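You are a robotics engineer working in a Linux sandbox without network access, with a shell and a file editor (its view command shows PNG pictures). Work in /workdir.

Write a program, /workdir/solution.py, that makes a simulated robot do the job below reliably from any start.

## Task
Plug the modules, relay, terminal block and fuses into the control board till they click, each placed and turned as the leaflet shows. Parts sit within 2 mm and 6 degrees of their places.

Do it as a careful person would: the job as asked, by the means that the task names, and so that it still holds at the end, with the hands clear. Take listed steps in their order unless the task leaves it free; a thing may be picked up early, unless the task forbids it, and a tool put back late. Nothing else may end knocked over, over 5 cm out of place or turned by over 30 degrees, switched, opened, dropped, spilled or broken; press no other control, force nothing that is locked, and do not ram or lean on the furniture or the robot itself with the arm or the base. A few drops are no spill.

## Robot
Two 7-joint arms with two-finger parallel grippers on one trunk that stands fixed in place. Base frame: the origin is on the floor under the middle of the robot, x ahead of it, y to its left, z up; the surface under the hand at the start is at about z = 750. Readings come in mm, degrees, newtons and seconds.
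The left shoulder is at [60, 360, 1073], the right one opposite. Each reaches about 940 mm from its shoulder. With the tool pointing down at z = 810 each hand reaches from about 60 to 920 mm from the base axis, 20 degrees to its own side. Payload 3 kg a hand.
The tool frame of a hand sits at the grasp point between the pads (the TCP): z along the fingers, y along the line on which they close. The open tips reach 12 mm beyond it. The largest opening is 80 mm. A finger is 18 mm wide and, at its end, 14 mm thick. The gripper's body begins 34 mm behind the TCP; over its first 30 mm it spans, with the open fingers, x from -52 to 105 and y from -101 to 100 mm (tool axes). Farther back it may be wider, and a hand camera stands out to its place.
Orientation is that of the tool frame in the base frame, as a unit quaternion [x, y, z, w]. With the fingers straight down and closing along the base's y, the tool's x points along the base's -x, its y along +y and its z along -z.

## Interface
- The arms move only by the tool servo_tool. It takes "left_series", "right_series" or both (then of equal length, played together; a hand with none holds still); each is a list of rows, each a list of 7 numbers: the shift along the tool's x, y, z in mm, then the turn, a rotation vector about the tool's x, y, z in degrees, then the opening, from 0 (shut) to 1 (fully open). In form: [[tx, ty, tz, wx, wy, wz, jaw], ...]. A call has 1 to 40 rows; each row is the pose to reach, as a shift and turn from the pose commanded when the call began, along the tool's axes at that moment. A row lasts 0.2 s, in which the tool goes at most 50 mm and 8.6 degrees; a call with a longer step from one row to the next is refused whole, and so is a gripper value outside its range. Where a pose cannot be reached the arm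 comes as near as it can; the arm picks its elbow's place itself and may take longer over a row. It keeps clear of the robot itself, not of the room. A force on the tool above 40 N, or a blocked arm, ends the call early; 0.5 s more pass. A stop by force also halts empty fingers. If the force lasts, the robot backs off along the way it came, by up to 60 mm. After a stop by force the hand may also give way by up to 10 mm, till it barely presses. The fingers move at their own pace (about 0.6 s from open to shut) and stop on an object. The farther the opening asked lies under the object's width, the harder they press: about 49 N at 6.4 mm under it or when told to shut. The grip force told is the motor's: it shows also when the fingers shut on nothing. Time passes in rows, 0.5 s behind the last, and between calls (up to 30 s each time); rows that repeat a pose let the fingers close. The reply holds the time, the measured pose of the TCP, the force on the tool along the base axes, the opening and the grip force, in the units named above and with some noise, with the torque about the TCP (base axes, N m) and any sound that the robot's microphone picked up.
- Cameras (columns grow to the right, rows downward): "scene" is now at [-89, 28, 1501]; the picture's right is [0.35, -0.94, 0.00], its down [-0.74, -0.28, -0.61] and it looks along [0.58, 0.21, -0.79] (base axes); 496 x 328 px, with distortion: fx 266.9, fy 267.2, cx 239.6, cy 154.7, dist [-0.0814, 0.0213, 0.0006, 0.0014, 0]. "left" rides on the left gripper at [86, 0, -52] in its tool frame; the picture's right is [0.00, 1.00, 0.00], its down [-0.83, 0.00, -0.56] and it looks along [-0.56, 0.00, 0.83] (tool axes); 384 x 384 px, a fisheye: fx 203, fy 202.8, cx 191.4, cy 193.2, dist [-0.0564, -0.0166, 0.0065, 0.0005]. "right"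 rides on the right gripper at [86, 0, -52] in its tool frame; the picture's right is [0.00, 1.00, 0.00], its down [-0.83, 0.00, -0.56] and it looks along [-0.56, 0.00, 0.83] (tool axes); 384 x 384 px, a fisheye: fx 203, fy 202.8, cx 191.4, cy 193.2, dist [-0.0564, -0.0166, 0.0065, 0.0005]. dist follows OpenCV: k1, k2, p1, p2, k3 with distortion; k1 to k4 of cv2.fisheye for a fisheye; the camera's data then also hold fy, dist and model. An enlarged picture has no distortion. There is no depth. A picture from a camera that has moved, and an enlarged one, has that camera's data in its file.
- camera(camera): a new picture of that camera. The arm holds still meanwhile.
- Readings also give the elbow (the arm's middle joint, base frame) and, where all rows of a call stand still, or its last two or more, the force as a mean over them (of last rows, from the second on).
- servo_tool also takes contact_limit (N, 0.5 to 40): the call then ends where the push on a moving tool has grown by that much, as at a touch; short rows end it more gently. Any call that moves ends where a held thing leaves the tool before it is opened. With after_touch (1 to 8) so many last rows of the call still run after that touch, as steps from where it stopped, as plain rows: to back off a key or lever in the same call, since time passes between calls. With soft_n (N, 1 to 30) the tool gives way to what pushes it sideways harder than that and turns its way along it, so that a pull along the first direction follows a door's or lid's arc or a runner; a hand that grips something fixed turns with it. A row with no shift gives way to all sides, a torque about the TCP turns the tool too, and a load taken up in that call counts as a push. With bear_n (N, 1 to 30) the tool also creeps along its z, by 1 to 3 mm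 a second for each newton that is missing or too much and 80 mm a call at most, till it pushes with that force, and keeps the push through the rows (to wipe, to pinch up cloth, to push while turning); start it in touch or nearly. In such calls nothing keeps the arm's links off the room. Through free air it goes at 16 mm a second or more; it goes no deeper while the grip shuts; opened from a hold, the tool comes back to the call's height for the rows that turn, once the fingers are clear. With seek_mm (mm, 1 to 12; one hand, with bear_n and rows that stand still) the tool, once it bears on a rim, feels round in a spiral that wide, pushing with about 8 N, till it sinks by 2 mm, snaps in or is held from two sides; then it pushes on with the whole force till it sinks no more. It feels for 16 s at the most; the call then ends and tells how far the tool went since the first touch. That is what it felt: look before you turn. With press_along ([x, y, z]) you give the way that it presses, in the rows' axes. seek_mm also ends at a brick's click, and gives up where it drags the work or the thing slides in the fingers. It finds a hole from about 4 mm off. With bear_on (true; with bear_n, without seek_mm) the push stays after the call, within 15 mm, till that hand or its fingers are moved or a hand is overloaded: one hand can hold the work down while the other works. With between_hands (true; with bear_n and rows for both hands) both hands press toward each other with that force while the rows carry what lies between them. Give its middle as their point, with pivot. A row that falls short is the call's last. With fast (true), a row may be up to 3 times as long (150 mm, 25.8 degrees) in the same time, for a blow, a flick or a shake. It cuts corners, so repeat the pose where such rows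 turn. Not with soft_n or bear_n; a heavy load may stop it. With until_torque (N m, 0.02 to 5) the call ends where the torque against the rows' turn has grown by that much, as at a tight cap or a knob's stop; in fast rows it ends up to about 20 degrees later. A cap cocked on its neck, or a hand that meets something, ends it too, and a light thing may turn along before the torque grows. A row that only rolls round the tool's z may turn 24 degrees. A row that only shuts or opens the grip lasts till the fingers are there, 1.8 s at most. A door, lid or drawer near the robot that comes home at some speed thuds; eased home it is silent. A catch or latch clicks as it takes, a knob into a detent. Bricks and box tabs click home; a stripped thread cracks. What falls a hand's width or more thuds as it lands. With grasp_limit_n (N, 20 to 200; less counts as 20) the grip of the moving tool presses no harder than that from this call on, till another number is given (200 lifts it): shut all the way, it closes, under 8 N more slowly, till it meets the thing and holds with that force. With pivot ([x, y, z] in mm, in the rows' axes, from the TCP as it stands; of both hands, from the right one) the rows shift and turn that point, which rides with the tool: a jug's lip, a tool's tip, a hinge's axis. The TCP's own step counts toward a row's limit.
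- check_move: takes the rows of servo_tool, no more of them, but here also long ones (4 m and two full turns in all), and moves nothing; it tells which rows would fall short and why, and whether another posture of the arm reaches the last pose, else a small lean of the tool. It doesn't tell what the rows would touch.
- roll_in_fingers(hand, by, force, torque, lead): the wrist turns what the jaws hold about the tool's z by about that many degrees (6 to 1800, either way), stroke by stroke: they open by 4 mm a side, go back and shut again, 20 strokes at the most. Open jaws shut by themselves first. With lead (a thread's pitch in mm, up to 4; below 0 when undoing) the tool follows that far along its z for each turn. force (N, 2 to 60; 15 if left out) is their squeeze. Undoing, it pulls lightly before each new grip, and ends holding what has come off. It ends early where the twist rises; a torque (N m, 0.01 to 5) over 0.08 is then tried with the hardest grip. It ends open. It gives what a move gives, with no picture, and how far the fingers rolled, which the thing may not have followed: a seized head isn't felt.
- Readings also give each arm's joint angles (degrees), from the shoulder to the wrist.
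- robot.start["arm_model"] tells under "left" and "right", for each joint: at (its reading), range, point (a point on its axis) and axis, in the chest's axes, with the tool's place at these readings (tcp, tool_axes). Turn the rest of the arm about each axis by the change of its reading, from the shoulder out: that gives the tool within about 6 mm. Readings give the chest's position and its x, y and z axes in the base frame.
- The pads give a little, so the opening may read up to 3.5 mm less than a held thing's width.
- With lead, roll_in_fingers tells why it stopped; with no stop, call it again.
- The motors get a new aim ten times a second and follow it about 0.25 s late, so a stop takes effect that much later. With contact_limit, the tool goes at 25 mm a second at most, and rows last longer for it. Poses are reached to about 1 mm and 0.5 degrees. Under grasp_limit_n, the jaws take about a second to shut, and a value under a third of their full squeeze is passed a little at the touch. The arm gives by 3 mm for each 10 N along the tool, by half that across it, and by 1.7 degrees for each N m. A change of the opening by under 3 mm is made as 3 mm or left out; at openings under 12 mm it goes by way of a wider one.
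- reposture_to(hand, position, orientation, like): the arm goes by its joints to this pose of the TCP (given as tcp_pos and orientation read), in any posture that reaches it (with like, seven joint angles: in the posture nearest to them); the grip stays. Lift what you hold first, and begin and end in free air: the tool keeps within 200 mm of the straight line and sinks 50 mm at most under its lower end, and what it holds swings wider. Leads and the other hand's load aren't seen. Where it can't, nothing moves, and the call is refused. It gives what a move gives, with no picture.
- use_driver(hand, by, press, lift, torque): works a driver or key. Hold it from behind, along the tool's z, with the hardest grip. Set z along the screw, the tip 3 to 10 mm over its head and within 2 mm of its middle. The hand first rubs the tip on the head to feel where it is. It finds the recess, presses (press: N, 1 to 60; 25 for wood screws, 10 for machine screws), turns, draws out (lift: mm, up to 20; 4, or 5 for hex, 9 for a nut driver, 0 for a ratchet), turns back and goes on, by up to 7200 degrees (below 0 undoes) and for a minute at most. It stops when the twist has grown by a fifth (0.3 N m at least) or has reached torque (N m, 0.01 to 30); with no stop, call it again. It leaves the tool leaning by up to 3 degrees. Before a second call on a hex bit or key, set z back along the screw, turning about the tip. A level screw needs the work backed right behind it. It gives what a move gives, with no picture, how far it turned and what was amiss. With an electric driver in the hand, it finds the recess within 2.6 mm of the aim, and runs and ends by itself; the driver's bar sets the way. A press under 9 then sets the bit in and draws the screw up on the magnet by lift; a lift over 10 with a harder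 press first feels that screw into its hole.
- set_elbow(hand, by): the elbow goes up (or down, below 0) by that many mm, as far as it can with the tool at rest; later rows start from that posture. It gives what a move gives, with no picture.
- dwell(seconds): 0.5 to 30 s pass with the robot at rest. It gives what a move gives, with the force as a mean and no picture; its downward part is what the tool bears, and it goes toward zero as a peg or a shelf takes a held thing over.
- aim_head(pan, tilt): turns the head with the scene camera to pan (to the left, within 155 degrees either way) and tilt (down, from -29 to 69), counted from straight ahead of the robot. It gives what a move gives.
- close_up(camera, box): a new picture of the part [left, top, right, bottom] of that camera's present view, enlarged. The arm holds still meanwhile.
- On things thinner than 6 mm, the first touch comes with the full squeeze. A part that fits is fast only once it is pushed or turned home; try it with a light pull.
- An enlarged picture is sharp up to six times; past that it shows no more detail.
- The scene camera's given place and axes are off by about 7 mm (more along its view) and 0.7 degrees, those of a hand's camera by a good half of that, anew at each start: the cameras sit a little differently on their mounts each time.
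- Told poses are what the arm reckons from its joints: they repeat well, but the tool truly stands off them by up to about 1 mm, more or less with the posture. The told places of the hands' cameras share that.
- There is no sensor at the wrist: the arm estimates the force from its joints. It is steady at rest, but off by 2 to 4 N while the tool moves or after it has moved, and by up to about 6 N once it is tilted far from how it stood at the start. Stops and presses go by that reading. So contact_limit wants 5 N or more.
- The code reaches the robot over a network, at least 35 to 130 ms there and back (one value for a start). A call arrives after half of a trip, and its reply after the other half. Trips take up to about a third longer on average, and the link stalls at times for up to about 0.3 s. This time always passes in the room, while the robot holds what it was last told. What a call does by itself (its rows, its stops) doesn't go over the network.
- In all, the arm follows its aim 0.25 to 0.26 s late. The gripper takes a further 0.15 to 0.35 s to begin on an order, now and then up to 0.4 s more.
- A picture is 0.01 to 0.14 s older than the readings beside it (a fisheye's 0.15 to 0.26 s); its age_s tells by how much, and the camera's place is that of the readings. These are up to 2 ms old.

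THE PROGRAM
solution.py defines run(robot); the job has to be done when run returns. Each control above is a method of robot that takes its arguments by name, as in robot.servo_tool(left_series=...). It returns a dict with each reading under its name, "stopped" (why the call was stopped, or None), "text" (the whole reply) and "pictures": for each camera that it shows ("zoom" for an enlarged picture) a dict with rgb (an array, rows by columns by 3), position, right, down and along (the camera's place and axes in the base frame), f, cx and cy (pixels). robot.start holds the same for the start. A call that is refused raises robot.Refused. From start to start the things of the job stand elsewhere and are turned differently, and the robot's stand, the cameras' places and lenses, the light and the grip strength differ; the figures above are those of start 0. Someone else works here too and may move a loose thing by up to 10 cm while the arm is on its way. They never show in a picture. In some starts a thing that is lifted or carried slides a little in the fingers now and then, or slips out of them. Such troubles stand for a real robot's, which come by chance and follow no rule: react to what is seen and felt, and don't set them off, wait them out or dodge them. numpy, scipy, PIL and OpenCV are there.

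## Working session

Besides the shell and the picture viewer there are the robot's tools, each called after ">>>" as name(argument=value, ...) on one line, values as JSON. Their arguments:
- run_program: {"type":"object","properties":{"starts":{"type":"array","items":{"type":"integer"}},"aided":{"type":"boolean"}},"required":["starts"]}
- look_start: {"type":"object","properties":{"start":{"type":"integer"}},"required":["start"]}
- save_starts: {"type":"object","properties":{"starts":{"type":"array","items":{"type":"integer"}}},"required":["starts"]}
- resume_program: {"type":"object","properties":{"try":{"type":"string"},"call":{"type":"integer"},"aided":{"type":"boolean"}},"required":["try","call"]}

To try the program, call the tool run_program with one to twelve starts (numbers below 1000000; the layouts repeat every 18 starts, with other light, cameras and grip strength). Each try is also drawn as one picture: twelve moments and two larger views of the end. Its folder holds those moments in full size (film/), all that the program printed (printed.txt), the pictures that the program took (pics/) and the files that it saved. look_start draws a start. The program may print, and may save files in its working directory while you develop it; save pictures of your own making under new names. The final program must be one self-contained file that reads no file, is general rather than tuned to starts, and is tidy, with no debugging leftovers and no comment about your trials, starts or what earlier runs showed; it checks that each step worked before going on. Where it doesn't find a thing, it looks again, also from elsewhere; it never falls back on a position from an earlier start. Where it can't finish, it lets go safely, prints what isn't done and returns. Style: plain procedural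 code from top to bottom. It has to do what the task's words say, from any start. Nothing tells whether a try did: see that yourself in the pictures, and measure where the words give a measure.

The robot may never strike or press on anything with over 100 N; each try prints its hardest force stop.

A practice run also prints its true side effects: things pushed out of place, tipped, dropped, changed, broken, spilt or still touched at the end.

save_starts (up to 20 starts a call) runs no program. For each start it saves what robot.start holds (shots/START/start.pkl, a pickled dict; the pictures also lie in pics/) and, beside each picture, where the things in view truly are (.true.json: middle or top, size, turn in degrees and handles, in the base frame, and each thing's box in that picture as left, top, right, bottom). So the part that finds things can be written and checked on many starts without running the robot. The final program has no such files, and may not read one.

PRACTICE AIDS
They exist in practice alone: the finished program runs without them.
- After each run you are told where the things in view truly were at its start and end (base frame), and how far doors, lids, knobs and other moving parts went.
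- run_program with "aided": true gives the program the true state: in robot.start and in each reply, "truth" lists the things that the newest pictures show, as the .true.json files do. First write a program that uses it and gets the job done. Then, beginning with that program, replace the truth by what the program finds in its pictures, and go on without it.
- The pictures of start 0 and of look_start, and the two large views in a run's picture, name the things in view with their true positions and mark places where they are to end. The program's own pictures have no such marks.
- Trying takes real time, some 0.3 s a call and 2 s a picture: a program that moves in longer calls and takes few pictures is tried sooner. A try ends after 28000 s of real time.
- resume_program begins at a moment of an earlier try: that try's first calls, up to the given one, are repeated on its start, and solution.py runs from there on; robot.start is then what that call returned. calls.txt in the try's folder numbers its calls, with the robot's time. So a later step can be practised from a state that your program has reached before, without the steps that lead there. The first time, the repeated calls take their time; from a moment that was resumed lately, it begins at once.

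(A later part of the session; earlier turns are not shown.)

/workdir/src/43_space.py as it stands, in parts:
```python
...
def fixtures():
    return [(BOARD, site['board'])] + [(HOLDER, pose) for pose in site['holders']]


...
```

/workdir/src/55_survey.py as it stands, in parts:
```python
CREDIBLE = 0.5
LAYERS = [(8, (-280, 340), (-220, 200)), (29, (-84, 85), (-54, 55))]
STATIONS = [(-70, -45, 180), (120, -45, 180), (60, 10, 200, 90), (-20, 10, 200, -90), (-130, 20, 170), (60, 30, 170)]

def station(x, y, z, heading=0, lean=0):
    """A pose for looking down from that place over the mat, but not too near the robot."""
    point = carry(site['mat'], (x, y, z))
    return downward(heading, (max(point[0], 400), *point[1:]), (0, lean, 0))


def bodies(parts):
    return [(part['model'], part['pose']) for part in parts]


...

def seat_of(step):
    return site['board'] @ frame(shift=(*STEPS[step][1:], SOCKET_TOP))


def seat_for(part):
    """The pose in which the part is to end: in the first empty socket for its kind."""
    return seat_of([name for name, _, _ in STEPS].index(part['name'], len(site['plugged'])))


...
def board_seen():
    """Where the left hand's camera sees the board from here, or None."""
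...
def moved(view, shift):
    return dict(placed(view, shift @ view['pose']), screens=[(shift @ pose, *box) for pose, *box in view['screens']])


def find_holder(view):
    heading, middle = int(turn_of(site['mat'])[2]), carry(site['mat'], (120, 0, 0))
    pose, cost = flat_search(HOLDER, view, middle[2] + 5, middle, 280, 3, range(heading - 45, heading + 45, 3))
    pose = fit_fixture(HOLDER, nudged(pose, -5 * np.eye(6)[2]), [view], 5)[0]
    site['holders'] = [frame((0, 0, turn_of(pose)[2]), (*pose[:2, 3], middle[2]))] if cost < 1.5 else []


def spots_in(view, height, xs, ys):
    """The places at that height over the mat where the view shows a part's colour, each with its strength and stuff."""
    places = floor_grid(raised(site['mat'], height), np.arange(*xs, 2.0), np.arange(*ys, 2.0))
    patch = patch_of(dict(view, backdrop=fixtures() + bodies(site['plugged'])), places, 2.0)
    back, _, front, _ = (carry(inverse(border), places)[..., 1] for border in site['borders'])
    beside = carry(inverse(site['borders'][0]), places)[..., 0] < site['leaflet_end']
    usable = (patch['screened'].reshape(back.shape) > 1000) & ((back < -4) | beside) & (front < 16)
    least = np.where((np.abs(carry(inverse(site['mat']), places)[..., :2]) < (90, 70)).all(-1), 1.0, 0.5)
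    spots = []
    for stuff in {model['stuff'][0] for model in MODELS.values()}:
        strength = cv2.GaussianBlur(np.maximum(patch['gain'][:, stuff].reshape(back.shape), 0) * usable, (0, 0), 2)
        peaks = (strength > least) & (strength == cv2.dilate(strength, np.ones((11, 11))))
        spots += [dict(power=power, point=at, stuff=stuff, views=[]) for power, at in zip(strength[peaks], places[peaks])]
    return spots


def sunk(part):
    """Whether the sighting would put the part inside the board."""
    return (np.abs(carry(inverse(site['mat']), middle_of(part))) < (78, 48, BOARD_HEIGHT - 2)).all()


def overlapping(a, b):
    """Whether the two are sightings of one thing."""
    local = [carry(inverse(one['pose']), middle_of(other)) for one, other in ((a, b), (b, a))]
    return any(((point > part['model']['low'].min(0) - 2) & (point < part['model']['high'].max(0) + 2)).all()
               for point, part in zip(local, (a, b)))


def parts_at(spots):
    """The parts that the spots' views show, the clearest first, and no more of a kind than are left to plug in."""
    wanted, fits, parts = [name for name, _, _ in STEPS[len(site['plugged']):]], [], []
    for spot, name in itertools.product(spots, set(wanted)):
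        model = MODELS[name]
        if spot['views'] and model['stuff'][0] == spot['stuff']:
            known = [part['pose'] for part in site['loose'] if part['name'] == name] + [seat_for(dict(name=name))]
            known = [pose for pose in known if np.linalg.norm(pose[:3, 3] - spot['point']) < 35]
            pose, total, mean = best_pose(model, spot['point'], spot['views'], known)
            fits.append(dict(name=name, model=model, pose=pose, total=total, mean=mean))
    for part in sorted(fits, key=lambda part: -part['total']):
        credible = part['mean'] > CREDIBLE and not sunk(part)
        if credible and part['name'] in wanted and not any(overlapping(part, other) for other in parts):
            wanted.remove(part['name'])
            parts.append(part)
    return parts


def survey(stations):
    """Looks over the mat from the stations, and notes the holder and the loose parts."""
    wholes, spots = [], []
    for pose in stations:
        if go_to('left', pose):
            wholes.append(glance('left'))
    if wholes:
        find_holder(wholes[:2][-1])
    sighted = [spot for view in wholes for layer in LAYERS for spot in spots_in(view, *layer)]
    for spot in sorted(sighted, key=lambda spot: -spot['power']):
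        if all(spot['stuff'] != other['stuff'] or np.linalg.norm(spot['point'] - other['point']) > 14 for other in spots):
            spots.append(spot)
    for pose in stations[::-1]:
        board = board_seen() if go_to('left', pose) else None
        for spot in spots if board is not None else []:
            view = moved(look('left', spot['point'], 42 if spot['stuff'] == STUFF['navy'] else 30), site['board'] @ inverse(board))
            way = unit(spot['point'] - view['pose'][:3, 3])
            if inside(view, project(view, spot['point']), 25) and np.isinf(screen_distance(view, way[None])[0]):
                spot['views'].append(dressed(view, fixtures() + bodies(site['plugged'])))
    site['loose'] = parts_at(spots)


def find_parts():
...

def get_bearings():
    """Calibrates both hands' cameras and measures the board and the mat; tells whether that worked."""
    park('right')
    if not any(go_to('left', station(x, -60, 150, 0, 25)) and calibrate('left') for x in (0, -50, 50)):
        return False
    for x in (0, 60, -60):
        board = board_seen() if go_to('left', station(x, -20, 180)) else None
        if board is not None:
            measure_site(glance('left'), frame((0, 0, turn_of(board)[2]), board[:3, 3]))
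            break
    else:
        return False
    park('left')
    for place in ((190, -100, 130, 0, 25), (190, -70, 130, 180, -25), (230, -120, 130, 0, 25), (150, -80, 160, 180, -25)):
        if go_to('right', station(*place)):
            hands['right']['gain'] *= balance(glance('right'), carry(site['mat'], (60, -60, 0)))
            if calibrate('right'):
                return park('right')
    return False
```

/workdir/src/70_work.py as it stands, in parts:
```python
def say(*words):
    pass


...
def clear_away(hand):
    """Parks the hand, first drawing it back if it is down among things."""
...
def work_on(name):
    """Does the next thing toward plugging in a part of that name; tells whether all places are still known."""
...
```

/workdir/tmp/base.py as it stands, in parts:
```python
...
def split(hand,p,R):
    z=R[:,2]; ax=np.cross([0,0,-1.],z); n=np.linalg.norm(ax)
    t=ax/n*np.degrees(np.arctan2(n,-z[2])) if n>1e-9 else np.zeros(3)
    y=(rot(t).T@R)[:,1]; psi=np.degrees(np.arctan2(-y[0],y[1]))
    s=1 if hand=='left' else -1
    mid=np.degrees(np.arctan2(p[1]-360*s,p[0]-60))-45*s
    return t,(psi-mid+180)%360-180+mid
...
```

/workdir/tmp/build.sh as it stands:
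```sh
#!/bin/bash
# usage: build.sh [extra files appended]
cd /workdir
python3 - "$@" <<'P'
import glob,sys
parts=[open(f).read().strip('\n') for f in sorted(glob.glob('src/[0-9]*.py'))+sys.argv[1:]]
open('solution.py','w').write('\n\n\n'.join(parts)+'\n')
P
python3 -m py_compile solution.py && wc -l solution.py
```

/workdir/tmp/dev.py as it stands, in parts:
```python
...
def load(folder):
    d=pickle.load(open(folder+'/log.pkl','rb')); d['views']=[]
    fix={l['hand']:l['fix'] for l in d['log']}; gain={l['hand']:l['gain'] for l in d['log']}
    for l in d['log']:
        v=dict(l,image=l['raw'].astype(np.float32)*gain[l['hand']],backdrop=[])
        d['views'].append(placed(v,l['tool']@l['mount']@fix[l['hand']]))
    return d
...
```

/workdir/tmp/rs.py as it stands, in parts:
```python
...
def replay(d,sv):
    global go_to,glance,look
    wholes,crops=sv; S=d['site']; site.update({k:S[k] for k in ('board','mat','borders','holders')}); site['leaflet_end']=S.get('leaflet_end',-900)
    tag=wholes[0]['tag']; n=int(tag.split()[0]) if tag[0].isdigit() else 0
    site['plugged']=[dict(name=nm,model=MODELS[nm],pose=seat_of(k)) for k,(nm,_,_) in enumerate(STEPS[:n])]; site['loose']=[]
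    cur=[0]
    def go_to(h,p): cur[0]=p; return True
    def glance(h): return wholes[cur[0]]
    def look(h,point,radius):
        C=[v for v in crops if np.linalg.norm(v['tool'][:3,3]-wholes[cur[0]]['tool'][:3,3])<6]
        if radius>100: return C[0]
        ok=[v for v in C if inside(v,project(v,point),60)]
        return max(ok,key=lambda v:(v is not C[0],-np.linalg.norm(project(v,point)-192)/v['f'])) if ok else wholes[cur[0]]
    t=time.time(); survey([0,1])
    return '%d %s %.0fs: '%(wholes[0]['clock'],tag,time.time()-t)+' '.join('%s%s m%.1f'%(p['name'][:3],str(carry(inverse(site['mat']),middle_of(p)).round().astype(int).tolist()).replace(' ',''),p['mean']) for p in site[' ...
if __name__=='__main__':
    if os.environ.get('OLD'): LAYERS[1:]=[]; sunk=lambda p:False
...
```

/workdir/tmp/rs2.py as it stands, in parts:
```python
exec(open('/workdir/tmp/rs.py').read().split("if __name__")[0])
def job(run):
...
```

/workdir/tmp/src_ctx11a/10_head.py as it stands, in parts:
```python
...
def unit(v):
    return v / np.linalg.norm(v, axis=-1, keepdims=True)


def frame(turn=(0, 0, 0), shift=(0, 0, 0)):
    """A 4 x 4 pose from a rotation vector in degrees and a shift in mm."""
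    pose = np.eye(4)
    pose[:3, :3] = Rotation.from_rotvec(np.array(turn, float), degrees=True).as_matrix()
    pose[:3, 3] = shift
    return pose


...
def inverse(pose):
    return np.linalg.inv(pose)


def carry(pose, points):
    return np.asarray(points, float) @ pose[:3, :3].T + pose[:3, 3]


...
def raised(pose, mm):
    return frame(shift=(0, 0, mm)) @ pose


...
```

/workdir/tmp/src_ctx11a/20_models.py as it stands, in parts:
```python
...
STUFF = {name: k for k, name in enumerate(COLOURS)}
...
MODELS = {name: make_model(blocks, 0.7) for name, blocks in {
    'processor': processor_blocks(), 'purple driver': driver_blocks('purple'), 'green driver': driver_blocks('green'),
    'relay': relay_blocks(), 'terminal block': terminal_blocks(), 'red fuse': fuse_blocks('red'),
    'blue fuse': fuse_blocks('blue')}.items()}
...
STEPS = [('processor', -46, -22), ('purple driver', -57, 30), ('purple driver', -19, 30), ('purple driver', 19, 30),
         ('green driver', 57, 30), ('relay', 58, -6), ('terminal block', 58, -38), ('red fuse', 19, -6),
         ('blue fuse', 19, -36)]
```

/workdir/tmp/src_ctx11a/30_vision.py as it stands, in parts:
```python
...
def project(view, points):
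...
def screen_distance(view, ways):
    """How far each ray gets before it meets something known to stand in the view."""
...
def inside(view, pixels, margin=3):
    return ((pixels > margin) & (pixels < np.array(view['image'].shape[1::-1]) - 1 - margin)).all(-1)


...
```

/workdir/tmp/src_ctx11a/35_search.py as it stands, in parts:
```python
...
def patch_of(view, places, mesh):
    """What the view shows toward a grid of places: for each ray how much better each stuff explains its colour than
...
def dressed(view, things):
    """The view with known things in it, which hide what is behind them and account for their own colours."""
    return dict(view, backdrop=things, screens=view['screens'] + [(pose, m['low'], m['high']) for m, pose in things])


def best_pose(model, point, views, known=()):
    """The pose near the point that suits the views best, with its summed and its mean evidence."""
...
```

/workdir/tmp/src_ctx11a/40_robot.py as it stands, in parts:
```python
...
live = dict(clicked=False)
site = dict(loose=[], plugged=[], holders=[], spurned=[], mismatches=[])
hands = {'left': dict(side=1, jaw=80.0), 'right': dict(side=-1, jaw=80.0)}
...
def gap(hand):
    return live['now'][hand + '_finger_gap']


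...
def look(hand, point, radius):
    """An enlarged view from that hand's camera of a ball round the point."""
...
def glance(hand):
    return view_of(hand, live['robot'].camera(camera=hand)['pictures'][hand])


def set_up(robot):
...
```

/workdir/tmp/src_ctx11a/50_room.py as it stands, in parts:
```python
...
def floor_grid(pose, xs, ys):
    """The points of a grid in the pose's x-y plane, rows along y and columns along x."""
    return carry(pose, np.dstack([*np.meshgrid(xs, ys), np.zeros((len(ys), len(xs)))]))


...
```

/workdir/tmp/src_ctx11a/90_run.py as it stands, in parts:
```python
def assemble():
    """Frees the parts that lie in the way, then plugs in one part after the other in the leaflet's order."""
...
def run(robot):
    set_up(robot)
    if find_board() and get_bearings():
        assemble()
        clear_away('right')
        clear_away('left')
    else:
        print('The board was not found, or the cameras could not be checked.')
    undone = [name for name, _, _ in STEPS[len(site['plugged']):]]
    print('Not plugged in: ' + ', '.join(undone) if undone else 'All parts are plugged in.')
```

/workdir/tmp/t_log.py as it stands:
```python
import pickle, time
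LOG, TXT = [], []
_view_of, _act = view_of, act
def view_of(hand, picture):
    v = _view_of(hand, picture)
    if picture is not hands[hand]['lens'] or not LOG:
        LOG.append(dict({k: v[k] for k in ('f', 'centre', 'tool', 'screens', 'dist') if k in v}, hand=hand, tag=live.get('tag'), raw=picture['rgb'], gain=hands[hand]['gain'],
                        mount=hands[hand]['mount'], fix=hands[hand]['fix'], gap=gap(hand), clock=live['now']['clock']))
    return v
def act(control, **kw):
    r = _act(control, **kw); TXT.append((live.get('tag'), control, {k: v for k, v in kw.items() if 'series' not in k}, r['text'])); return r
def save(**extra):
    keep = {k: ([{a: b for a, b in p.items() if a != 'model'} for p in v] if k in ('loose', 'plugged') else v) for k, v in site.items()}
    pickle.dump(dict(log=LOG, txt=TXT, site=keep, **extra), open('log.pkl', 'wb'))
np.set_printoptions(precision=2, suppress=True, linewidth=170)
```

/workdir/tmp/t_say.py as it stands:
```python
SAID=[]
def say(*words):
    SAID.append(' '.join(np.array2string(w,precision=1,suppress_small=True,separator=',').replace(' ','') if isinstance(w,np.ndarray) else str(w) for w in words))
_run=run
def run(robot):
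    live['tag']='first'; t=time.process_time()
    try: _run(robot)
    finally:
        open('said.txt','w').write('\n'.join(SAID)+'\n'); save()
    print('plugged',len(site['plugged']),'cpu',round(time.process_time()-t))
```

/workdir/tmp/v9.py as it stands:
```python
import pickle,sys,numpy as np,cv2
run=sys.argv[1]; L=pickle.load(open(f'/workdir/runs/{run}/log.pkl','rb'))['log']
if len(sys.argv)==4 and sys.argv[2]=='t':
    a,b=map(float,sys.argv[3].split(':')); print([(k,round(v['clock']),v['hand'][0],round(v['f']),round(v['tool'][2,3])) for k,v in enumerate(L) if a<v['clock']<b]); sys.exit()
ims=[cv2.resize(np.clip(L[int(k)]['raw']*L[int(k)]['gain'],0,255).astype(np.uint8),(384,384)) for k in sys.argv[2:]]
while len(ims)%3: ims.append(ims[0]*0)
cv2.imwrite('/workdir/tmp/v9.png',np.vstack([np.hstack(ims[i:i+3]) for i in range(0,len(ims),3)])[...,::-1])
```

```bash
cd /workdir && python3 tmp/v9.py 041_start64 t 215:275 | cut -c1-900; python3 tmp/v9.py 041_start64 85 87 88 90 93 95
```

```text
[(89, 228, 'l', 203, 931), (90, 229, 'l', 203, 930), (91, 229, 'l', 307, 930), (92, 229, 'l', 996, 930), (93, 229, 'l', 195, 930), (94, 229, 'l', 1102, 930), (95, 229, 'l', 904, 930), (96, 229, 'l', 715, 930), (97, 229, 'l', 710, 930), (98, 229, 'l', 700, 930), (99, 229, 'l', 585, 930), (100, 229, 'l', 644, 930), (101, 229, 'l', 904, 930), (102, 229, 'l', 833, 930), (103, 229, 'l', 659, 930), (104, 234, 'l', 350, 930), (105, 234, 'l', 378, 930), (106, 234, 'l', 867, 930), (107, 234, 'l', 596, 930), (108, 234, 'l', 376, 930), (109, 234, 'l', 856, 930), (110, 234, 'l', 197, 930), (111, 234, 'l', 205, 930), (112, 234, 'l', 225, 930), (113, 234, 'l', 197, 930), (114, 234, 'l', 1071, 930), (115, 234, 'l', 1071, 930), (116, 234, 'l', 853, 930), (117, 234, 'l', 203, 930), (118, 255,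 'l', 203, 930), (119, 258, 'l', 203, 950), (120, 264, 'l', 203, 950), (121, 264, 'l', 371, 950), (122, 264, 'l', 
```

View /workdir/tmp/v9.png

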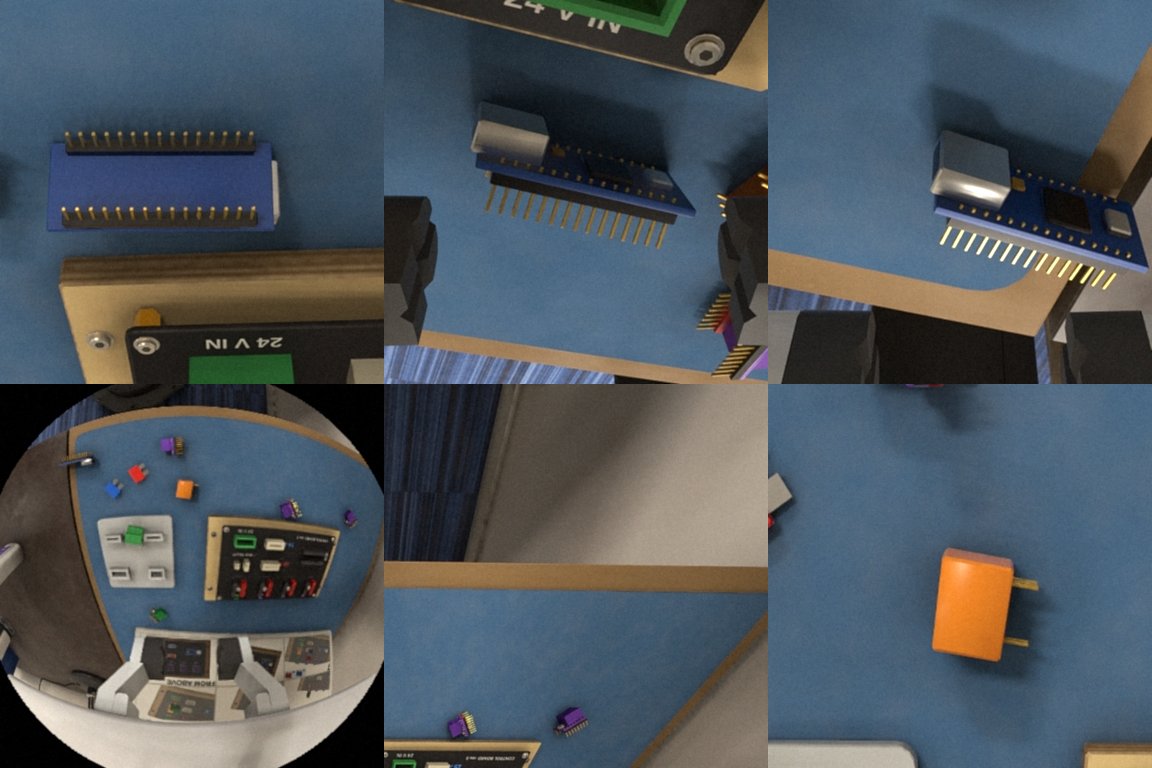

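```bash
cd /workdir && sed -n 1,45p src/20_models.py | cut -c1-200; grep -n -A14 "^def misfit" src/30_vision.py; grep -n -A12 "^def processor" src/20_models.py
```

```text
# Each stuff's red, green and blue when the mat is in balance, and how far its hue, saturation and log brightness stray.
COLOURS = {
    'mat': (66, 89, 109, 0.010, 0.025, 0.60), 'black': (44, 41, 38, 0.020, 0.030, 0.45),
    'steel': (165, 158, 145, 0.015, 0.025, 0.45), 'cream': (186, 172, 140, 0.012, 0.022, 0.45),
    'wood': (169, 138, 90, 0.015, 0.030, 0.50), 'gold': (155, 124, 62, 0.015, 0.070, 0.55),
    'red': (150, 42, 36, 0.040, 0.130, 0.60), 'orange': (195, 112, 44, 0.016, 0.060, 0.60),
    'green': (50, 128, 62, 0.030, 0.080, 0.65), 'purple': (85, 47, 116, 0.025, 0.065, 0.70),
    'blue': (52, 93, 170, 0.012, 0.070, 0.55), 'navy': (55, 80, 130, 0.012, 0.065, 0.50),
}
STUFF = {name: k for k, name in enumerate(COLOURS)}
BACKGROUND = STUFF['mat']
PITCH = 2.54


def misfit_table():
    """For every colour, in steps of 4, how badly it suits each stuff, from 0 to 4."""
    colours = np.stack(np.meshgrid(*[np.arange(3, 257, 4.0)] * 3, indexing='ij'), -1)
    total, white, costs = colours.sum(-1), np.array([0.345, 0.336, 0.319]), []
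    for name, (*like, hue, saturation, light) in COLOURS.items():
        tint = np.array(like) / sum(like) - white
        off = colours / total[..., None] - white - tint
        along = off @ unit(tint)
        cost = ((off ** 2).sum(-1) - along ** 2) / (hue + 2 / total) ** 2 + along ** 2 / (saturation + 3 / total) ** 2
        costs.append(np.minimum(0.5 * cost + 0.5 * (np.log(total / sum(like)) / light) ** 2, 2.5 if name == 'mat' else 4))
    return np.stack(costs, -1).astype(np.float32)


def block_edges(middle, half, disc, spacing):
    """Points along a block's edges, each with the edge's direction and the normals of its two faces."""
    if disc:
        for angle in np.arange(0, 2 * np.pi, spacing / half[0]):
            out = np.array([np.cos(angle), np.sin(angle), 0])
            yield middle + out * half[0] + EZ * half[2], np.cross(EZ, out), (EZ, EZ + out)
        return
    for k, si, sj in itertools.product(range(3), (-1, 1), (-1, 1)):
        run, a, b = np.eye(3)[k], si * np.eye(3)[k - 1], sj * np.eye(3)[k - 2]
        count = int(2 * half[k] / spacing)
        for t in (2 * np.arange(count) + 1 - count) / max(count, 1):
            yield middle + (a + b + run * t) * half, run, (a, b)


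def make_model(blocks, spacing):
    """A model from blocks (stuff, middle, size and maybe 'disc'), with points along the blocks' edges."""
    owner, points, runs, faces = zip(*((n, *edge) for n, block in enumerate(blocks)
                                       for edge in block_edges(block[1], np.array(block[2]) / 2, len(block) > 3, spacing)))
50:def misfit(colours, stuff):
51-    index = np.clip(colours / 4, 0, 63).astype(int)
52-    return MISFITS[index[..., 0], index[..., 1], index[..., 2], stuff]
53-
54-
55-def sample(view, pixels):
56-    grid = pixels.astype(np.float32)
57-    return cv2.remap(view['image'], grid[..., 0], grid[..., 1], cv2.INTER_LINEAR, borderMode=cv2.BORDER_REPLICATE)
58-
59-
60-def inside(view, pixels, margin=3):
61-    return ((pixels > margin) & (pixels < np.array(view['image'].shape[1::-1]) - 1 - margin)).all(-1)
62-
63-
64-def seen_edges(model, pose, view):
95:def processor_blocks():
96-    return ([('navy', (0, 0, 3.35), (44.8, 18.3, 1.6)), ('steel', (-17, 0, 7.3), (13.6, 11.9, 6.3)),
97-             ('black', (-23.8, 0, 7.3), (0.2, 9, 3.8)), ('black', (5.1, 0, 4.6), (10, 10, 0.9)),
98-             ('steel', (16.5, 0, 5.15), (4.5, 5.9, 2))]
99-            + [('black', (0, y, 1.27), (38.1, 2.54, 2.54)) for y in (-7.62, 7.62)]
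100-            + pin_row(-7.62, 15, 4.95, True) + pin_row(7.62, 15, 4.95, True))
101-
102-
103-def driver_blocks(stuff):
104-    return ([(stuff, (0, 0, 3.35), (15.2, 20.3, 1.6)), (stuff, (0, 2.45, 5.6), (11.2, 13.85, 2.9)),
105-             ('red', (-6.35, 0, 1.27), (2.54, 20.25, 2.54)), ('black', (6.35, 0, 1.27), (2.54, 20.25, 2.54)),
106-             ('steel', (0, -7.7, 5.15), (4.6, 4.6, 2), 'disc')]
107-            + [(stuff, (2.55 * k, 2.45, 11.6), (1, 13.85, 9.05)) for k in range(-2, 3)]
```

```bash
cd /workdir && cat > tmp/q64.py <<'P'
exec(open('/workdir/tmp/rs.py').read().split("if __name__")[0])
d=load('/workdir/runs/041_start64'); S=d['site']; site.update({k:S[k] for k in ('board','mat','borders','holders','leaflet_end')}); site['plugged']=[]
P=np.array([500,125,761.]); print(carry(inverse(site['mat']),P),[carry(inverse(b),P)[1].round() for b in site['borders']])
ims=[]
for k,v in enumerate(d['views']):
    if 'dist' in v and 220<v['clock']<345:
        places=floor_grid(frame(shift=P),np.arange(-30,31,2.),np.arange(-30,31,2.)); p=patch_of(dict(v,backdrop=fixtures()),places,2.0)
        st={n:cv2.GaussianBlur(np.maximum(p['gain'][:,STUFF[n]].reshape(31,31),0),(0,0),2).max().round(2) for n in ('navy','gold','steel','black')}
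        print(k,round(v['clock']),carry(inverse(site['mat']),v['pose'][:3,3]).round(),project(v,P).round(),st)
        c=project(v,P).astype(int); im=np.pad(v['image'],((30,30),(30,30),(0,0)))[c[1]:c[1]+60,c[0]:c[0]+60]
        if im.shape==(60,60,3) and len(ims)<8: ims.append(cv2.resize(np.clip(im,0,255).astype(np.uint8),(240,240),interpolation=cv2.INTER_CUBIC))
cv2.imwrite('/workdir/tmp/v9.png',np.hstack(ims[-6:])[...,::-1])
P
python3 tmp/q64.py | sed 's/np.float32//g'
```

```text
[ 255.28 -146.29   10.38] [np.float64(-274.0), np.float64(-493.0), np.float64(-37.0), np.float64(-8.0)]
89 228 [ -70. -130.  231.] [ -1. 110.] {'navy': (0.0), 'gold': (0.34), 'steel': (0.48), 'black': (0.58)}
90 229 [ 121. -130.  230.] [77. 76.] {'navy': (0.17), 'gold': (0.71), 'steel': (0.44), 'black': (0.7)}
117 234 [ -68. -129.  230.] [ -1. 111.] {'navy': (0.0), 'gold': (0.32), 'steel': (0.47), 'black': (0.57)}
118 255 [ 120. -130.  230.] [76. 77.] {'navy': (0.25), 'gold': (0.72), 'steel': (0.45), 'black': (0.7)}
119 258 [146.  11. 250.] [310.  24.] {'navy': (0.0), 'gold': (0.34), 'steel': (0.6), 'black': (0.4)}
120 264 [-106.   10.  250.] [120. 266.] {'navy': (0.01), 'gold': (0.65), 'steel': (0.7), 'black': (0.69)}
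165 278 [ -70. -130.  230.] [ -1. 111.] {'navy': (0.0), 'gold': (0.34), 'steel': (0.47), 'black': (0.57)}
166 312 [ 119. -130.  230.] [76. 76.] {'navy': (0.17), 'gold': (0.71), 'steel': (0.43), 'black': (0.7)}
167 315 [145.  12. 251.] [310.  24.] {'navy': (0.0), 'gold': (0.36), 'steel': (0.63), 'black': (0.38)}
168 321 [-106.    9.  250.] [119. 266.] {'navy': (0.01), 'gold': (0.63), 'steel': (0.7), 'black': (0.7)}
169 324 [-129.  -66.  220.] [-18.  91.] {'navy': (0.0), 'gold': (0.0), 'steel': (0.0), 'black': (0.0)}
170 326 [ 59. -55. 220.] [39. 42.] {'navy': (0.0), 'gold': (0.36), 'steel': (0.16), 'black': (0.57)}
```

View /workdir/tmp/v9.png

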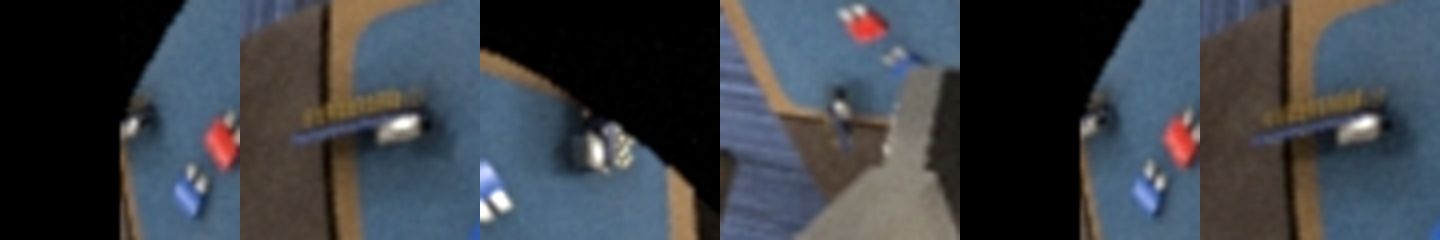

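```bash
cd /workdir && python3 - <<'P'
f='src/55_survey.py'; s=open(f).read()
s=s.replace("def spots_in(view, height, xs, ys):","def spots_in(view, height, xs, ys):")
s=s.replace("""        peaks = (strength > least) & (strength == cv2.dilate(strength, np.ones((11, 11))))
""","""        faint = stuff in site['missed']
        peaks = (strength > least * (0.25 if faint else 1)) & (strength == cv2.dilate(strength, np.ones((11, 11))))
""")
open(f,'w').write(s)
f='src/40_robot.py'; s=open(f).read()
s=s.replace("spurned=[], mismatches=[])","spurned=[], mismatches=[], missed=[])")
open(f,'w').write(s)
P
cat > tmp/q65.py <<'P'
exec(open('/workdir/tmp/rs.py').read().split("if __name__")[0])
d=load('/workdir/runs/041_start64'); S=d['site']; site.update({k:S[k] for k in ('board','mat','borders','holders','leaflet_end')}); site['plugged']=[]
inv=inverse(site['mat']); V=d['views']
for name in ('navy','blue','red','purple','green','orange'):
    out=[]
    for missed in ([],[STUFF[name]]):
        site['missed']=missed
        out.append([len([s for L in LAYERS for s in spots_in(V[k],*L) if s['stuff']==STUFF[name]]) for k in (89,90,119,120,170)])
    print(name,out)
site['missed']=[STUFF['navy']]
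print([(carry(inv,s['point']).round().astype(int).tolist(),round(float(s['power']),2)) for s in spots_in(V[90],*LAYERS[0]) if s['stuff']==STUFF['navy']])
M=MODELS['processor']
for pt in ((255,-146,8),(266,-148,8)):
  for ks in ((90,),(90,120),(88,)):
    pose,total,mean=best_pose(M,carry(site['mat'],pt),[dressed(V[k],fixtures()) for k in ks]); print(pt,ks,carry(inv@pose,M['middle']),round(np.degrees(np.arccos(pose[2,2]))),round(total),round(mean,2))
P
python3 tmp/q65.py
```

```text
navy [[1, 1, 1, 1, 1], [4, 6, 7, 14, 6]]
blue [[1, 1, 1, 0, 1], [1, 1, 1, 1, 1]]
red [[4, 1, 1, 1, 1], [19, 9, 12, 16, 13]]
purple [[3, 3, 3, 3, 3], [4, 3, 8, 5, 7]]
green [[2, 2, 2, 2, 2], [4, 5, 6, 4, 6]]
orange [[1, 1, 1, 1, 1], [3, 1, 1, 1, 1]]
[([154, -150, 8], 0.23), ([272, -148, 8], 0.13), ([212, -98, 8], 1.45), ([-126, -96, 8], 0.23), ([-100, -90, 8], 0.18), ([10, -88, 8], 0.16)]
(255, -146, 8) (90,) [ 261.3  -147.46    6.3 ] 87 415 0.92
(255, -146, 8) (90, 120) [ 243.41 -145.77   34.33] 93 203 0.37
(255, -146, 8) (88,) [ 261.61 -138.74   19.69] 96 -29 -0.05
(266, -148, 8) (90,) [ 273.27 -148.74  -12.99] 85 395 1.0
(266, -148, 8) (90, 120) [ 243.04 -145.83   34.68] 93 205 0.35
(266, -148, 8) (88,) [ 276.38 -149.88   14.22] 138 49 0.37
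```

```bash
cd /workdir && python3 - <<'P'
f='src/55_survey.py'; s=open(f).read()
old=s[s.index("def spots_in(view, height"):s.index("def sunk(part):")]
new='''def spots_in(view, faint, height, xs, ys):
    """The places at that height over the mat where the view shows a part's colour, each with its strength and stuff.
    The processor's dull blue, of which little shows edge on, need only be as strong as faint."""
    places = floor_grid(raised(site['mat'], height), np.arange(*xs, 2.0), np.arange(*ys, 2.0))
    patch = patch_of(dict(view, backdrop=fixtures() + bodies(site['plugged'])), places, 2.0)
    back, _, front, _ = (carry(inverse(border), places)[..., 1] for border in site['borders'])
    beside = carry(inverse(site['borders'][0]), places)[..., 0] < site['leaflet_end']
    usable = (patch['screened'].reshape(back.shape) > 1000) & ((back < -4) | beside) & (front < 16)
    on_board, spots = (np.abs(carry(inverse(site['mat']), places)[..., :2]) < (90, 70)).all(-1), []
    for stuff in {MODELS[name]['stuff'][0] for name in wanted()}:
        strength = cv2.GaussianBlur(np.maximum(patch['gain'][:, stuff].reshape(back.shape), 0) * usable, (0, 0), 2)
        least = np.where(on_board, 1.0, faint if stuff == STUFF['navy'] else 0.5)
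        peaks = (strength > least) & (strength == cv2.dilate(strength, np.ones((11, 11))))
        spots += [dict(power=power, point=at, stuff=stuff, views=[]) for power, at in zip(strength[peaks], places[peaks])]
    return spots


'''
s=s.replace(old,new)
s=s.replace('''def seat_of(step):''','''def wanted():
    """The names of the parts that are still to be plugged in, in their order."""
    return [name for name, _, _ in STEPS[len(site['plugged']):]]


def seat_of(step):''')
old=s[s.index("def parts_at(spots):"):s.index("def get_bearings():")]
new='''def parts_at(spots):
    """The parts that the spots' nearest views show, the clearest first, and no more of a kind than are wanted."""
    missing, fits, parts = wanted(), [], []
    for spot, name in itertools.product(spots, set(missing)):
        model = MODELS[name]
        views = sorted(spot['views'], key=lambda view: np.linalg.norm(view['pose'][:3, 3] - spot['point']))[:3]
        if views and model['stuff'][0] == spot['stuff']:
            known = [part['pose'] for part in site['loose'] if part['name'] == name] + [seat_for(dict(name=name))]
            known = [pose for pose in known if np.linalg.norm(pose[:3, 3] - spot['point']) < 35]
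            pose, total, mean = best_pose(model, spot['point'], views, known)
            fits.append(dict(name=name, model=model, pose=pose, total=total, mean=mean))
    for part in sorted(fits, key=lambda part: -part['total']):
        credible = part['mean'] > CREDIBLE and not sunk(part)
        if credible and part['name'] in missing and not any(overlapping(part, other) for other in parts):
            missing.remove(part['name'])
            parts.append(part)
    return parts


def survey(stations, faint):
    """Looks over the mat from the stations, and notes the holder and the loose parts."""
    wholes, spots = [], []
    for pose in stations:
        if go_to('left', pose):
            wholes.append(glance('left'))
    if wholes:
        find_holder(wholes[:2][-1])
    sighted = [spot for view in wholes for layer in LAYERS for spot in spots_in(view, faint, *layer)]
    for spot in sorted(sighted, key=lambda spot: -spot['power']):
        if all(spot['stuff'] != other['stuff'] or np.linalg.norm(spot['point'] - other['point']) > 14 for other in spots):
            spots.append(spot)
    for pose in stations[::-1]:
        board = board_seen() if go_to('left', pose) else None
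        for spot in spots if board is not None else []:
            view = look('left', spot['point'], 42 if spot['stuff'] == STUFF['navy'] else 30)
            view = moved(view, site['board'] @ inverse(board))
            way = unit(spot['point'] - view['pose'][:3, 3])
            if inside(view, project(view, spot['point']), 25) and np.isinf(screen_distance(view, way[None])[0]):
                spot['views'].append(dressed(view, fixtures() + bodies(site['plugged'])))
    site['loose'] = parts_at(spots)


def find_parts():
    """Surveys the mat, from more and more places while any part is missing."""
    clear_away('right')
    for count, faint in ((2, 0.5), (5, 0.12), (7, 0.12)):
        survey([station(*place) for place in STATIONS[:count]], faint)
        say('survey', count, [part['name'][:2] for part in site['loose']])
        if len(site['loose']) == len(wanted()):
            break


'''
s=s.replace(old,new)
s=s.replace("""STATIONS = [(-70, -45, 180), (120, -45, 180), (60, 10, 200, 90), (-20, 10, 200, -90), (-130, 20, 170), (60, 30, 170)]""",
"""STATIONS = [(-70, -45, 180), (120, -45, 180), (220, -80, 170), (60, 10, 200, 90), (-20, 10, 200, -90), (-130, 20, 170),
            (60, 30, 170)]""")
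open(f,'w').write(s)
f='src/40_robot.py'; s=open(f).read()
s=s.replace(", missed=[])",")")
open(f,'w').write(s)
f='src/90_run.py'; s=open(f).read()
s=s.replace("""    undone = [name for name, _, _ in STEPS[len(site['plugged']):]]
    print('Not plugged in: ' + ', '.join(undone) if undone else 'All parts are plugged in.')""","""    print('Not plugged in: ' + ', '.join(wanted()) if wanted() else 'All parts are plugged in.')""")
open(f,'w').write(s)
P
sed -i 's/survey(\[0,1\])/survey([0,1],0.5)/' tmp/rs.py; ls tmp/t_*; cat tmp/t_resume.py 2>/dev/null | head -30; grep -nE "^[0-9]+ 2(1[0-9]|2[0-8])\." runs/041_start64/calls.txt | cut -d: -f2 | tr '\n' ';'
```

```text
tmp/t_common.py
tmp/t_data.py
tmp/t_flip.py
tmp/t_hand.py
tmp/t_log.py
tmp/t_proc.py
tmp/t_rep.py
tmp/t_res.py
tmp/t_say.py
tmp/t_stuck.py
tmp/t_surv.py
tmp/t_survey.py
156 210.5 s servo_tool;157 211.9 s servo_tool;158 213.5 s servo_tool;159 214.7 s servo_tool;160 214.8 s close_up;161 217.5 s servo_tool;162 219.9 s servo_tool;163 221.0 s servo_tool;164 222.7 s servo_tool;165 223.9 s servo_tool;166 227.8 s reposture_to;167 227.9 s camera;
```

```bash
cd /workdir && cat tmp/t_res.py
```

```text
def run(robot):
    live.update(robot=robot,now=robot.start); hands['left'].update(shoulder=np.array([60,360,1073.]),jaw=32.2)
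    hand='left'; low=backed(tool(hand),-50)
    def st(t): print(t,tool(hand)[:3,3].round(1),live['now']['left_wrist_force'],(live['now']['stopped'] or '')[:50],live['now'].get('heard'))
    up=downward(lean_and_heading(hand,low)[3],np.r_[low[:2,3],752+12])
    seq=(0,0,0,.5,1,.5,0,-.5,-1,-.5,0,0)
    for name,step,n in (('rock',(0,0,0,14,0,0),15),('roll',(0,0,0,0,0,16),15),('x',(10,0,0,0,0,0),15),('y',(0,10,0,0,0,0),28)):
        glide(hand,raised(up,25))
        feel_to(hand,backed(up,-3),0); st('touch')
        t=tool(hand); step=np.array(step,float)
        act('servo_tool',left_series=rows_for(hand,[t@frame(k*step[3:],k*step[:3]) for k in seq]),bear_n=n); st(name)
        glide(hand,raised(up,35)); robot.camera(camera='left')
```

>>> save_starts(starts=[64])

```text
shots/64: start.pkl, pics/000_scene.true.json, pics/000_right.true.json, pics/000_left.true.json
```

```bash
cd /workdir && cat > tmp/t_go.py <<'P'
# resume harness: restores calibration + site of a logged try, then assembles N parts
import os
FROM,START,N=open('/workdir/tmp/go.txt').read().split()
def run(robot):
    class R: start=pickle.load(open(f'/workdir/shots/{START}/start.pkl','rb'))
    set_up(R); d=pickle.load(open(f'/workdir/runs/{FROM}/log.pkl','rb'))
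    live.update(robot=robot,now=robot.start,tag='first')
    for l in d['log']: hands[l['hand']].update(fix=l['fix'],gain=l['gain'])
    site.update({k:d['site'][k] for k in ('board','mat','borders','holders','leaflet_end','mismatches')}); del d
    del STEPS[int(N):]
    try:
        for h in ('right','left'): hands[h]['jaw']=gap(h); clear_away(h)
        global wanted
        names=ALL; wanted=lambda: names[len(site['plugged']):]
        assemble()
    finally:
        open('said.txt','w').write('\n'.join(SAID)+'\n'); save()
    print('plugged',len(site['plugged']))
ALL=[n for n,_,_ in STEPS]
P
python3 - <<'P'
s=open('/workdir/tmp/t_go.py').read()
s=s.replace("    del STEPS[int(N):]\n","").replace("        global wanted\n        names=ALL; wanted=lambda: names[len(site['plugged']):]\n        assemble()\n","""        find_parts()
        for _ in range(8):
            say('=====',round(live['now']['clock']))
            if not work_on(wanted()[0]): find_parts()
            if len(site['plugged'])>=int(N): break
""")
open('/workdir/tmp/t_go.py','w').write(s)
P
echo "041_start64 64 1" > tmp/go.txt; tmp/build.sh tmp/t_log.py tmp/t_say.py tmp/t_go.py
```

```text
1973 solution.py
```

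>>> resume_program(try="041_start64", call=165)

```text
start 64: the program ran to its end; ended at 531 s after 293 calls; force stops 2, the hardest at 49 N; side effects: none; picture: runs/043_start64/film.png
truly, at the start (base frame, mm): purple driver module middle [563.0, 497.0, 759.0], turned -137.0 degrees; purple driver module middle [569.0, 382.0, 759.0], turned -56.0 degrees; purple driver module middle [502.0, 240.0, 759.0], turned -87.0 degrees; green driver module middle [740.0, 209.0, 759.0], turned 126.0 degrees; processor module middle [497.0, 165.0, 760.0], turned 111.0 degrees; blue blade fuse middle [548.0, 140.0, 754.0], turned 39.0 degrees; orange relay middle [553.0, 260.0, 760.0], turned -17.0 degrees; terminal block middle [605.0, 193.0, 763.0], turned 77.0 degrees; glue bottle cap middle [620.0, -70.0, 901.0], turned -90.0 degrees; glue bottle middle [620.0, -70.0, 821.0], turned -90.0 degrees; parts holder middle [637.0, 190.0, 759.0], turned -90.0 degrees
truly, at the end (base frame, mm): purple driver module middle [563.0, 497.0, 759.0], turned -137.0 degrees; purple driver module middle [569.0, 382.0, 759.0], turned -56.0 degrees; purple driver module middle [502.0, 240.0, 759.0], turned -87.0 degrees; green driver module middle [740.0, 209.0, 759.0], turned 126.0 degrees; processor module middle [625.0, 427.0, 780.0], turned -91.0 degrees; red blade fuse middle [531.0, 202.0, 754.0], turned 31.0 degrees; blue blade fuse middle [546.0, 170.0, 754.0], turned 42.0 degrees; orange relay middle [553.0, 256.0, 760.0], turned -9.0 degrees; terminal block middle [605.0, 193.0, 763.0], turned 77.0 degrees; parts holder middle [637.0, 190.0, 759.0], turned -90.0 degrees; control board leaflet middle [895.0, 365.0, 885.0], turned -95.0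 degrees; glue bottle cap middle [620.0, -70.0, 901.0], turned -90.0 degrees; glue bottle middle [620.0, -70.0, 821.0], turned -90.0 degrees
plugged 1
```

```bash
cd /workdir && grep -v "board seen" runs/043_start64/said.txt | cut -c1-125 | grep -v "^press"
```

```text
survey 2 ['te', 're', 'pu', 'pu', 're', 'bl', 'pu', 'gr']
survey 5 ['te', 're', 'gr', 're', 'pu', 'pu', 'pu', 'bl', 'pr']
===== 293
plan right give [-0.7,-10.6,0.,-4.9] 46.3 [256.3,-147.7,8.1]
locate [-2.4,3.3,6.9,-0.2,0.8,0.6] m1.8 a0.66 low 5.8 tilt 90
locate [-0.1,-0.3,0.1,-0.,-0.,-0.2] m1.7 a0.58 low 5.9 tilt 90
down [-0.2,-0.7,-2.5,-0.4,0.,0.1] low None
gap 35.6 46.3
survey 2 ['te', 'pr', 're', 'pu', 'pu', 'gr', 're', 'pu', 'bl']
===== 361
plan right move [0.,0.,0.,-10.6] 46.7 [256.9,-134.1,6.8]
locate [-1.1,3.3,5.1,0.2,2.1,0.5] m2.0 a0.58 low 3.3 tilt 166
locate [-0.1,-0.5,0.1,0.5,0.1,0.3] m1.9 a0.65 low 3.2 tilt 165
down [0.2,0.3,-1.8,0.1,-0.4,-0.2] low None
gap 46.3 46.7
set down [238.7,-142.9,17.4] 46.8 False
locate [2.9,2.1,-0.5,-2.9,14.6,0.5] m1.4 a0.58 low 6.6 tilt 117
===== 424
plan right give [-5.3,-15.7,0.,157.9] 46.2 [237.4,-141.9,16.]
locate [-0.9,-3.8,-0.1,-1.5,0.1,0.3] m0.5 a0.51 low 6.7 tilt 117
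locate [-0.1,0.3,0.,0.1,0.3,0.1] m1.3 a0.52 low 6.7 tilt 117
down [0.,0.3,-0.3,-0.1,0.1,0.2]  None
gap 44.2 46.2
plan left plug [-54.9,-0.2,0.,0.] 18.3 [111.7,-69.4,81.7]
locate [0.,5.8,-1.5,-0.2,-0.5,-0.8] m1.8 a0.71 low 69.0 tilt 55
locate [0.4,-0.7,-0.2,-0.2,-0.1,-0.1] m1.6 a0.69 low 68.8 tilt 55
down [-0.6,0.3,0.1,0.1,-0.1,-0.2]  None
gap 17.6 18.3
offered off [0.4,5.2,-1.7,-0.4,-0.6,-0.9]
held [0.3,0.1,-0.,-0.1,-0.1,-0.1] a0.61 0
board [0.,0.5,0.7,-0.,-0.1,-0.] 0.99
felt [-1.1,0.2,5.9,-0.1,0.2,-0.1]
sought [-1.1,-0.1,3.7,0.,-0.5,-0.5] True [-0.2, -0.1, -2.0]
seek [-1.,-0.1,1.3,0.1,-0.3,-0.6] True
locate [0.1,-1.1,1.6,-0.5,-0.3,-0.6] m2.0 a0.74 low 21.9 tilt 1
touch 0.9
locate [0.2,-0.3,0.5,0.1,0.,-0.] m2.0 a0.71 low 22.4 tilt 1
```

```bash
cd /workdir && for s in 61 62 63 66 67 68 69 70 71 72 73; do echo "--- $s: $(awk '/=====/{h=$2" "$NF} /^(drag |LOST|no plan|no way|neighbour|NOT|badly|not offered|STRAYED|FIXED|wiped|not seen|survey [4-7])/{printf "%s:%s; ", h, substr($0,1,24)}' runs/041_start$s/said.txt) surveys $(grep -c ^survey runs/041_start$s/said.txt) seeks $(grep -c '^seek' runs/041_start$s/said.txt) silent $(grep -c '^seek.*False' runs/041_start$s/said.txt) touches $(grep -c ^touch runs/041_start$s/said.txt)"; done
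```

```text
--- 61:  surveys 1 seeks 10 silent 1 touches 0
--- 62: relay 775:NOT SEATED; relay 847:NOT SEATED; relay 847:LOST [139.7,-100.4,40.1]; relay 877:NOT SEATED;  surveys 6 seeks 10 silent 1 touches 0
--- 63: purple 349:no plan; relay 589:no way to socket; relay 589:LOST [61.,-27.3,116.8] 0; blue 1037:no way to socket; blue 1037:LOST [45.4,-52.3,116.8] ;  surveys 5 seeks 9 silent 0 touches 0
--- 66:  surveys 1 seeks 10 silent 1 touches 0
--- 67:  surveys 2 seeks 9 silent 0 touches 0
--- 68: terminal 632:not offered; terminal 632:LOST [97.7,-99.5,84.6] 0;  surveys 2 seeks 9 silent 0 touches 1
--- 69: purple 406:no way; purple 423:no way;  surveys 4 seeks 9 silent 0 touches 0
--- 70:  surveys 1 seeks 9 silent 0 touches 0
--- 71:  surveys 2 seeks 9 silent 0 touches 0
--- 72:  surveys 1 seeks 14 silent 5 touches 0
--- 73: purple 242:badly held; purple 242:LOST [-18.7,30.1,93.5] 0;  surveys 2 seeks 9 silent 0 touches 1
```

```bash
cd /workdir && awk '/===== relay/{p=1} /===== terminal/{p=0} p' runs/041_start62/said.txt | grep -v "board seen" | cut -c1-110 | sed -n '1,200p' | tail -n +14 | head -62; echo; grep -B1 -A3 "no way$" runs/041_start69/said.txt | grep -v "board seen"| cut -c1-110; echo; grep -E "^(=====|seek|sought|felt)" runs/041_start72/said.txt | grep -B3 "False" | cut -c1-100
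```

```text
gap 18.4 19.2
plan left plug [-54.6,-0.2,0.,0.2] 15.5 [108.9,-70.1,80.3]
locate [2.4,-1.5,-0.6,-0.2,-0.5,1.1] m2.6 a0.69 low 70.4 tilt 55
locate [-0.4,0.1,0.1,0.3,-0.1,0.2] m2.6 a0.62 low 70.5 tilt 55
down [-0.,-0.2,-0.1,-0.,0.1,0.1]  None
gap 14.8 15.5
offered off [2.1,-1.4,-0.4,0.1,-0.6,1.2]
held [-3.7,-0.2,3.8,0.3,-8.4,-0.2] a0.58 4
board [-0.8,0.2,0.5,0.5,0.1,-0.] 0.97
felt [-0.6,-0.6,2.1,0.1,0.3,-0.3]
press [-0.7,-1.6,-1.5] [-0.,0.1,-0.3] False None
press [-1.8,-1.2,1.8] [0.1,0.2,-1.5] False None
press [-2.1,1.7,8.6] [0.1,0.1,-1.5] False None
press [-4.6,1.2,14.9] [0.1,0.1,-1.5] False None
press [-3.6,2.5,21.4] [0.1,-0.,-1.5] False None
press [-2.4,0.5,28.2] [0.1,-0.,-1.5] False None
press [-1.6,1.2,32.3] [-0.,-0.,-1.6] False None
press [-1.3,-0.8,0.4] [0.4,-0.,-1.6] False stop
seek [0.6,-0.7,-1.5,0.4,-0.5,-0.1] False
held [0.2,0.,-0.1,-0.1,-0.1,-0.1] a0.56 0
locate [1.,-2.2,-0.7,3.7,0.3,0.1] m1.8 a0.63 low 19.1 tilt 4
NOT SEATED
===== relay 847
plan left plug [4.1,0.4,0.,0.2] 19.2 [60.3,-5.8,30.]
locate [0.4,-1.1,-0.5,-3.4,-0.5,0.1] m2.6 a0.66 low 19.0 tilt 1
locate [-0.3,-0.1,0.6,-0.2,-0.9,-0.2] m2.7 a0.63 low 19.5 tilt 1
board [-1.2,-0.,0.3,0.3,-0.4,0.] 0.98
locate [-0.,-0.,-0.,0.,-0.1,0.1] m2.7 a0.62 low 19.5 tilt 1
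NOT SEATED
down [0.1,-0.1,-0.6,-0.1,0.1,-0.3]  None
gap 18.4 19.2
LOST [139.7,-100.4,40.1] 0.0 False
survey 2 ['re', 'te', 'bl', 're']
===== relay 877
plan left plug [0.6,0.3,0.,0.2] 19.2 [61.7,-6.3,30.1]
locate [0.3,-0.1,-0.4,-0.2,-1.7,-0.1] m2.6 a0.69 low 19.3 tilt 1
locate [-0.6,-0.4,-0.1,0.,0.2,-0.] m2.6 a0.61 low 19.2 tilt 1
board [-1.1,-0.1,0.1,0.3,-0.4,0.] 0.99
locate [-0.1,0.1,0.1,0.,0.2,-0.] m2.5 a0.61 low 19.2 tilt 1
NOT SEATED
down [-0.2,-0.2,0.1,-0.,-0.1,0.2]  None
gap 18.2 19.2
held [0.1,-0.1,-0.5,-0.2,0.1,-0.3] a0.63 0
board [-1.2,-0.1,0.,0.3,-0.3,0.] 0.98
felt [0.4,-0.,4.8,-0.,0.,-0.2]
press [-2.7,-0.3,8.4] [-0.1,-0.,4.8] False None
press [-2.6,-0.3,11.3] [0.2,0.2,4.1] False None
press [-0.1,1.9,16.1] [0.1,0.1,3.3] False None
press [1.5,0.7,18.5] [0.,-0.,2.4] False None
press [1.3,0.6,19.8] [-0.1,0.1,0.1] True None
press [-1.,0.9,26.9] [-0.1,0.1,0.1] True None
seek [0.7,0.,0.1,0.2,-0.1,-0.1] True
locate [0.6,0.1,-0.2,-0.1,1.5,-0.3] m2.6 a0.62 low 19.6 tilt 1

plan right give [-7.5,-13.6,0.,151.] 15.2 [140.,-114.8,8.2]
no way
survey 2 ['te', 're', 'gr', 're', 'pu', 'bl']
--
plan right give [-7.6,-13.7,0.,151.] 15.2 [140.4,-114.8,9.6]
no way
survey 2 ['te', 're', 'gr', 're', 'pu', 'bl']

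===== purple driver 321
felt [0.4,-0.,5.9,-0.1,-0.1,0.3]
sought [-3.3,-0.5,4.8,0.1,-0.2,1.1] True [-3.8, -0.4, -1.2]
seek [-3.2,-0.5,4.8,0.1,-0.2,1.1] False
--
===== green driver 413
felt [0.5,-0.1,6.,0.1,-0.1,0.2]
sought [-3.4,-0.1,4.3,-0.3,-0.4,-1.] True [-4.0, 0.1, -1.7]
seek [-3.3,-0.2,4.3,-0.3,-0.4,-1.] False
felt [0.6,-0.1,6.3,0.,-0.1,-0.]
sought [3.,2.6,0.4,0.8,-0.,-0.] True [2.3, 2.7, -6.0]
seek [3.1,2.9,0.3,0.8,-0.,-0.] False
felt [0.5,0.3,6.,0.2,-0.1,-0.1]
sought [0.4,2.3,6.2,-0.3,-0.1,-0.1] True [-0.2, 1.9, 0.0]
seek [0.4,1.,6.2,-0.3,-0.1,-0.1] False
felt [0.2,-0.7,6.,0.6,-0.1,0.1]
sought [-3.4,-1.2,4.4,-0.3,-0.6,0.1] True [-3.6, -0.5, -1.8]
seek [-3.1,-0.2,4.3,-0.3,-0.6,0.1] False
```

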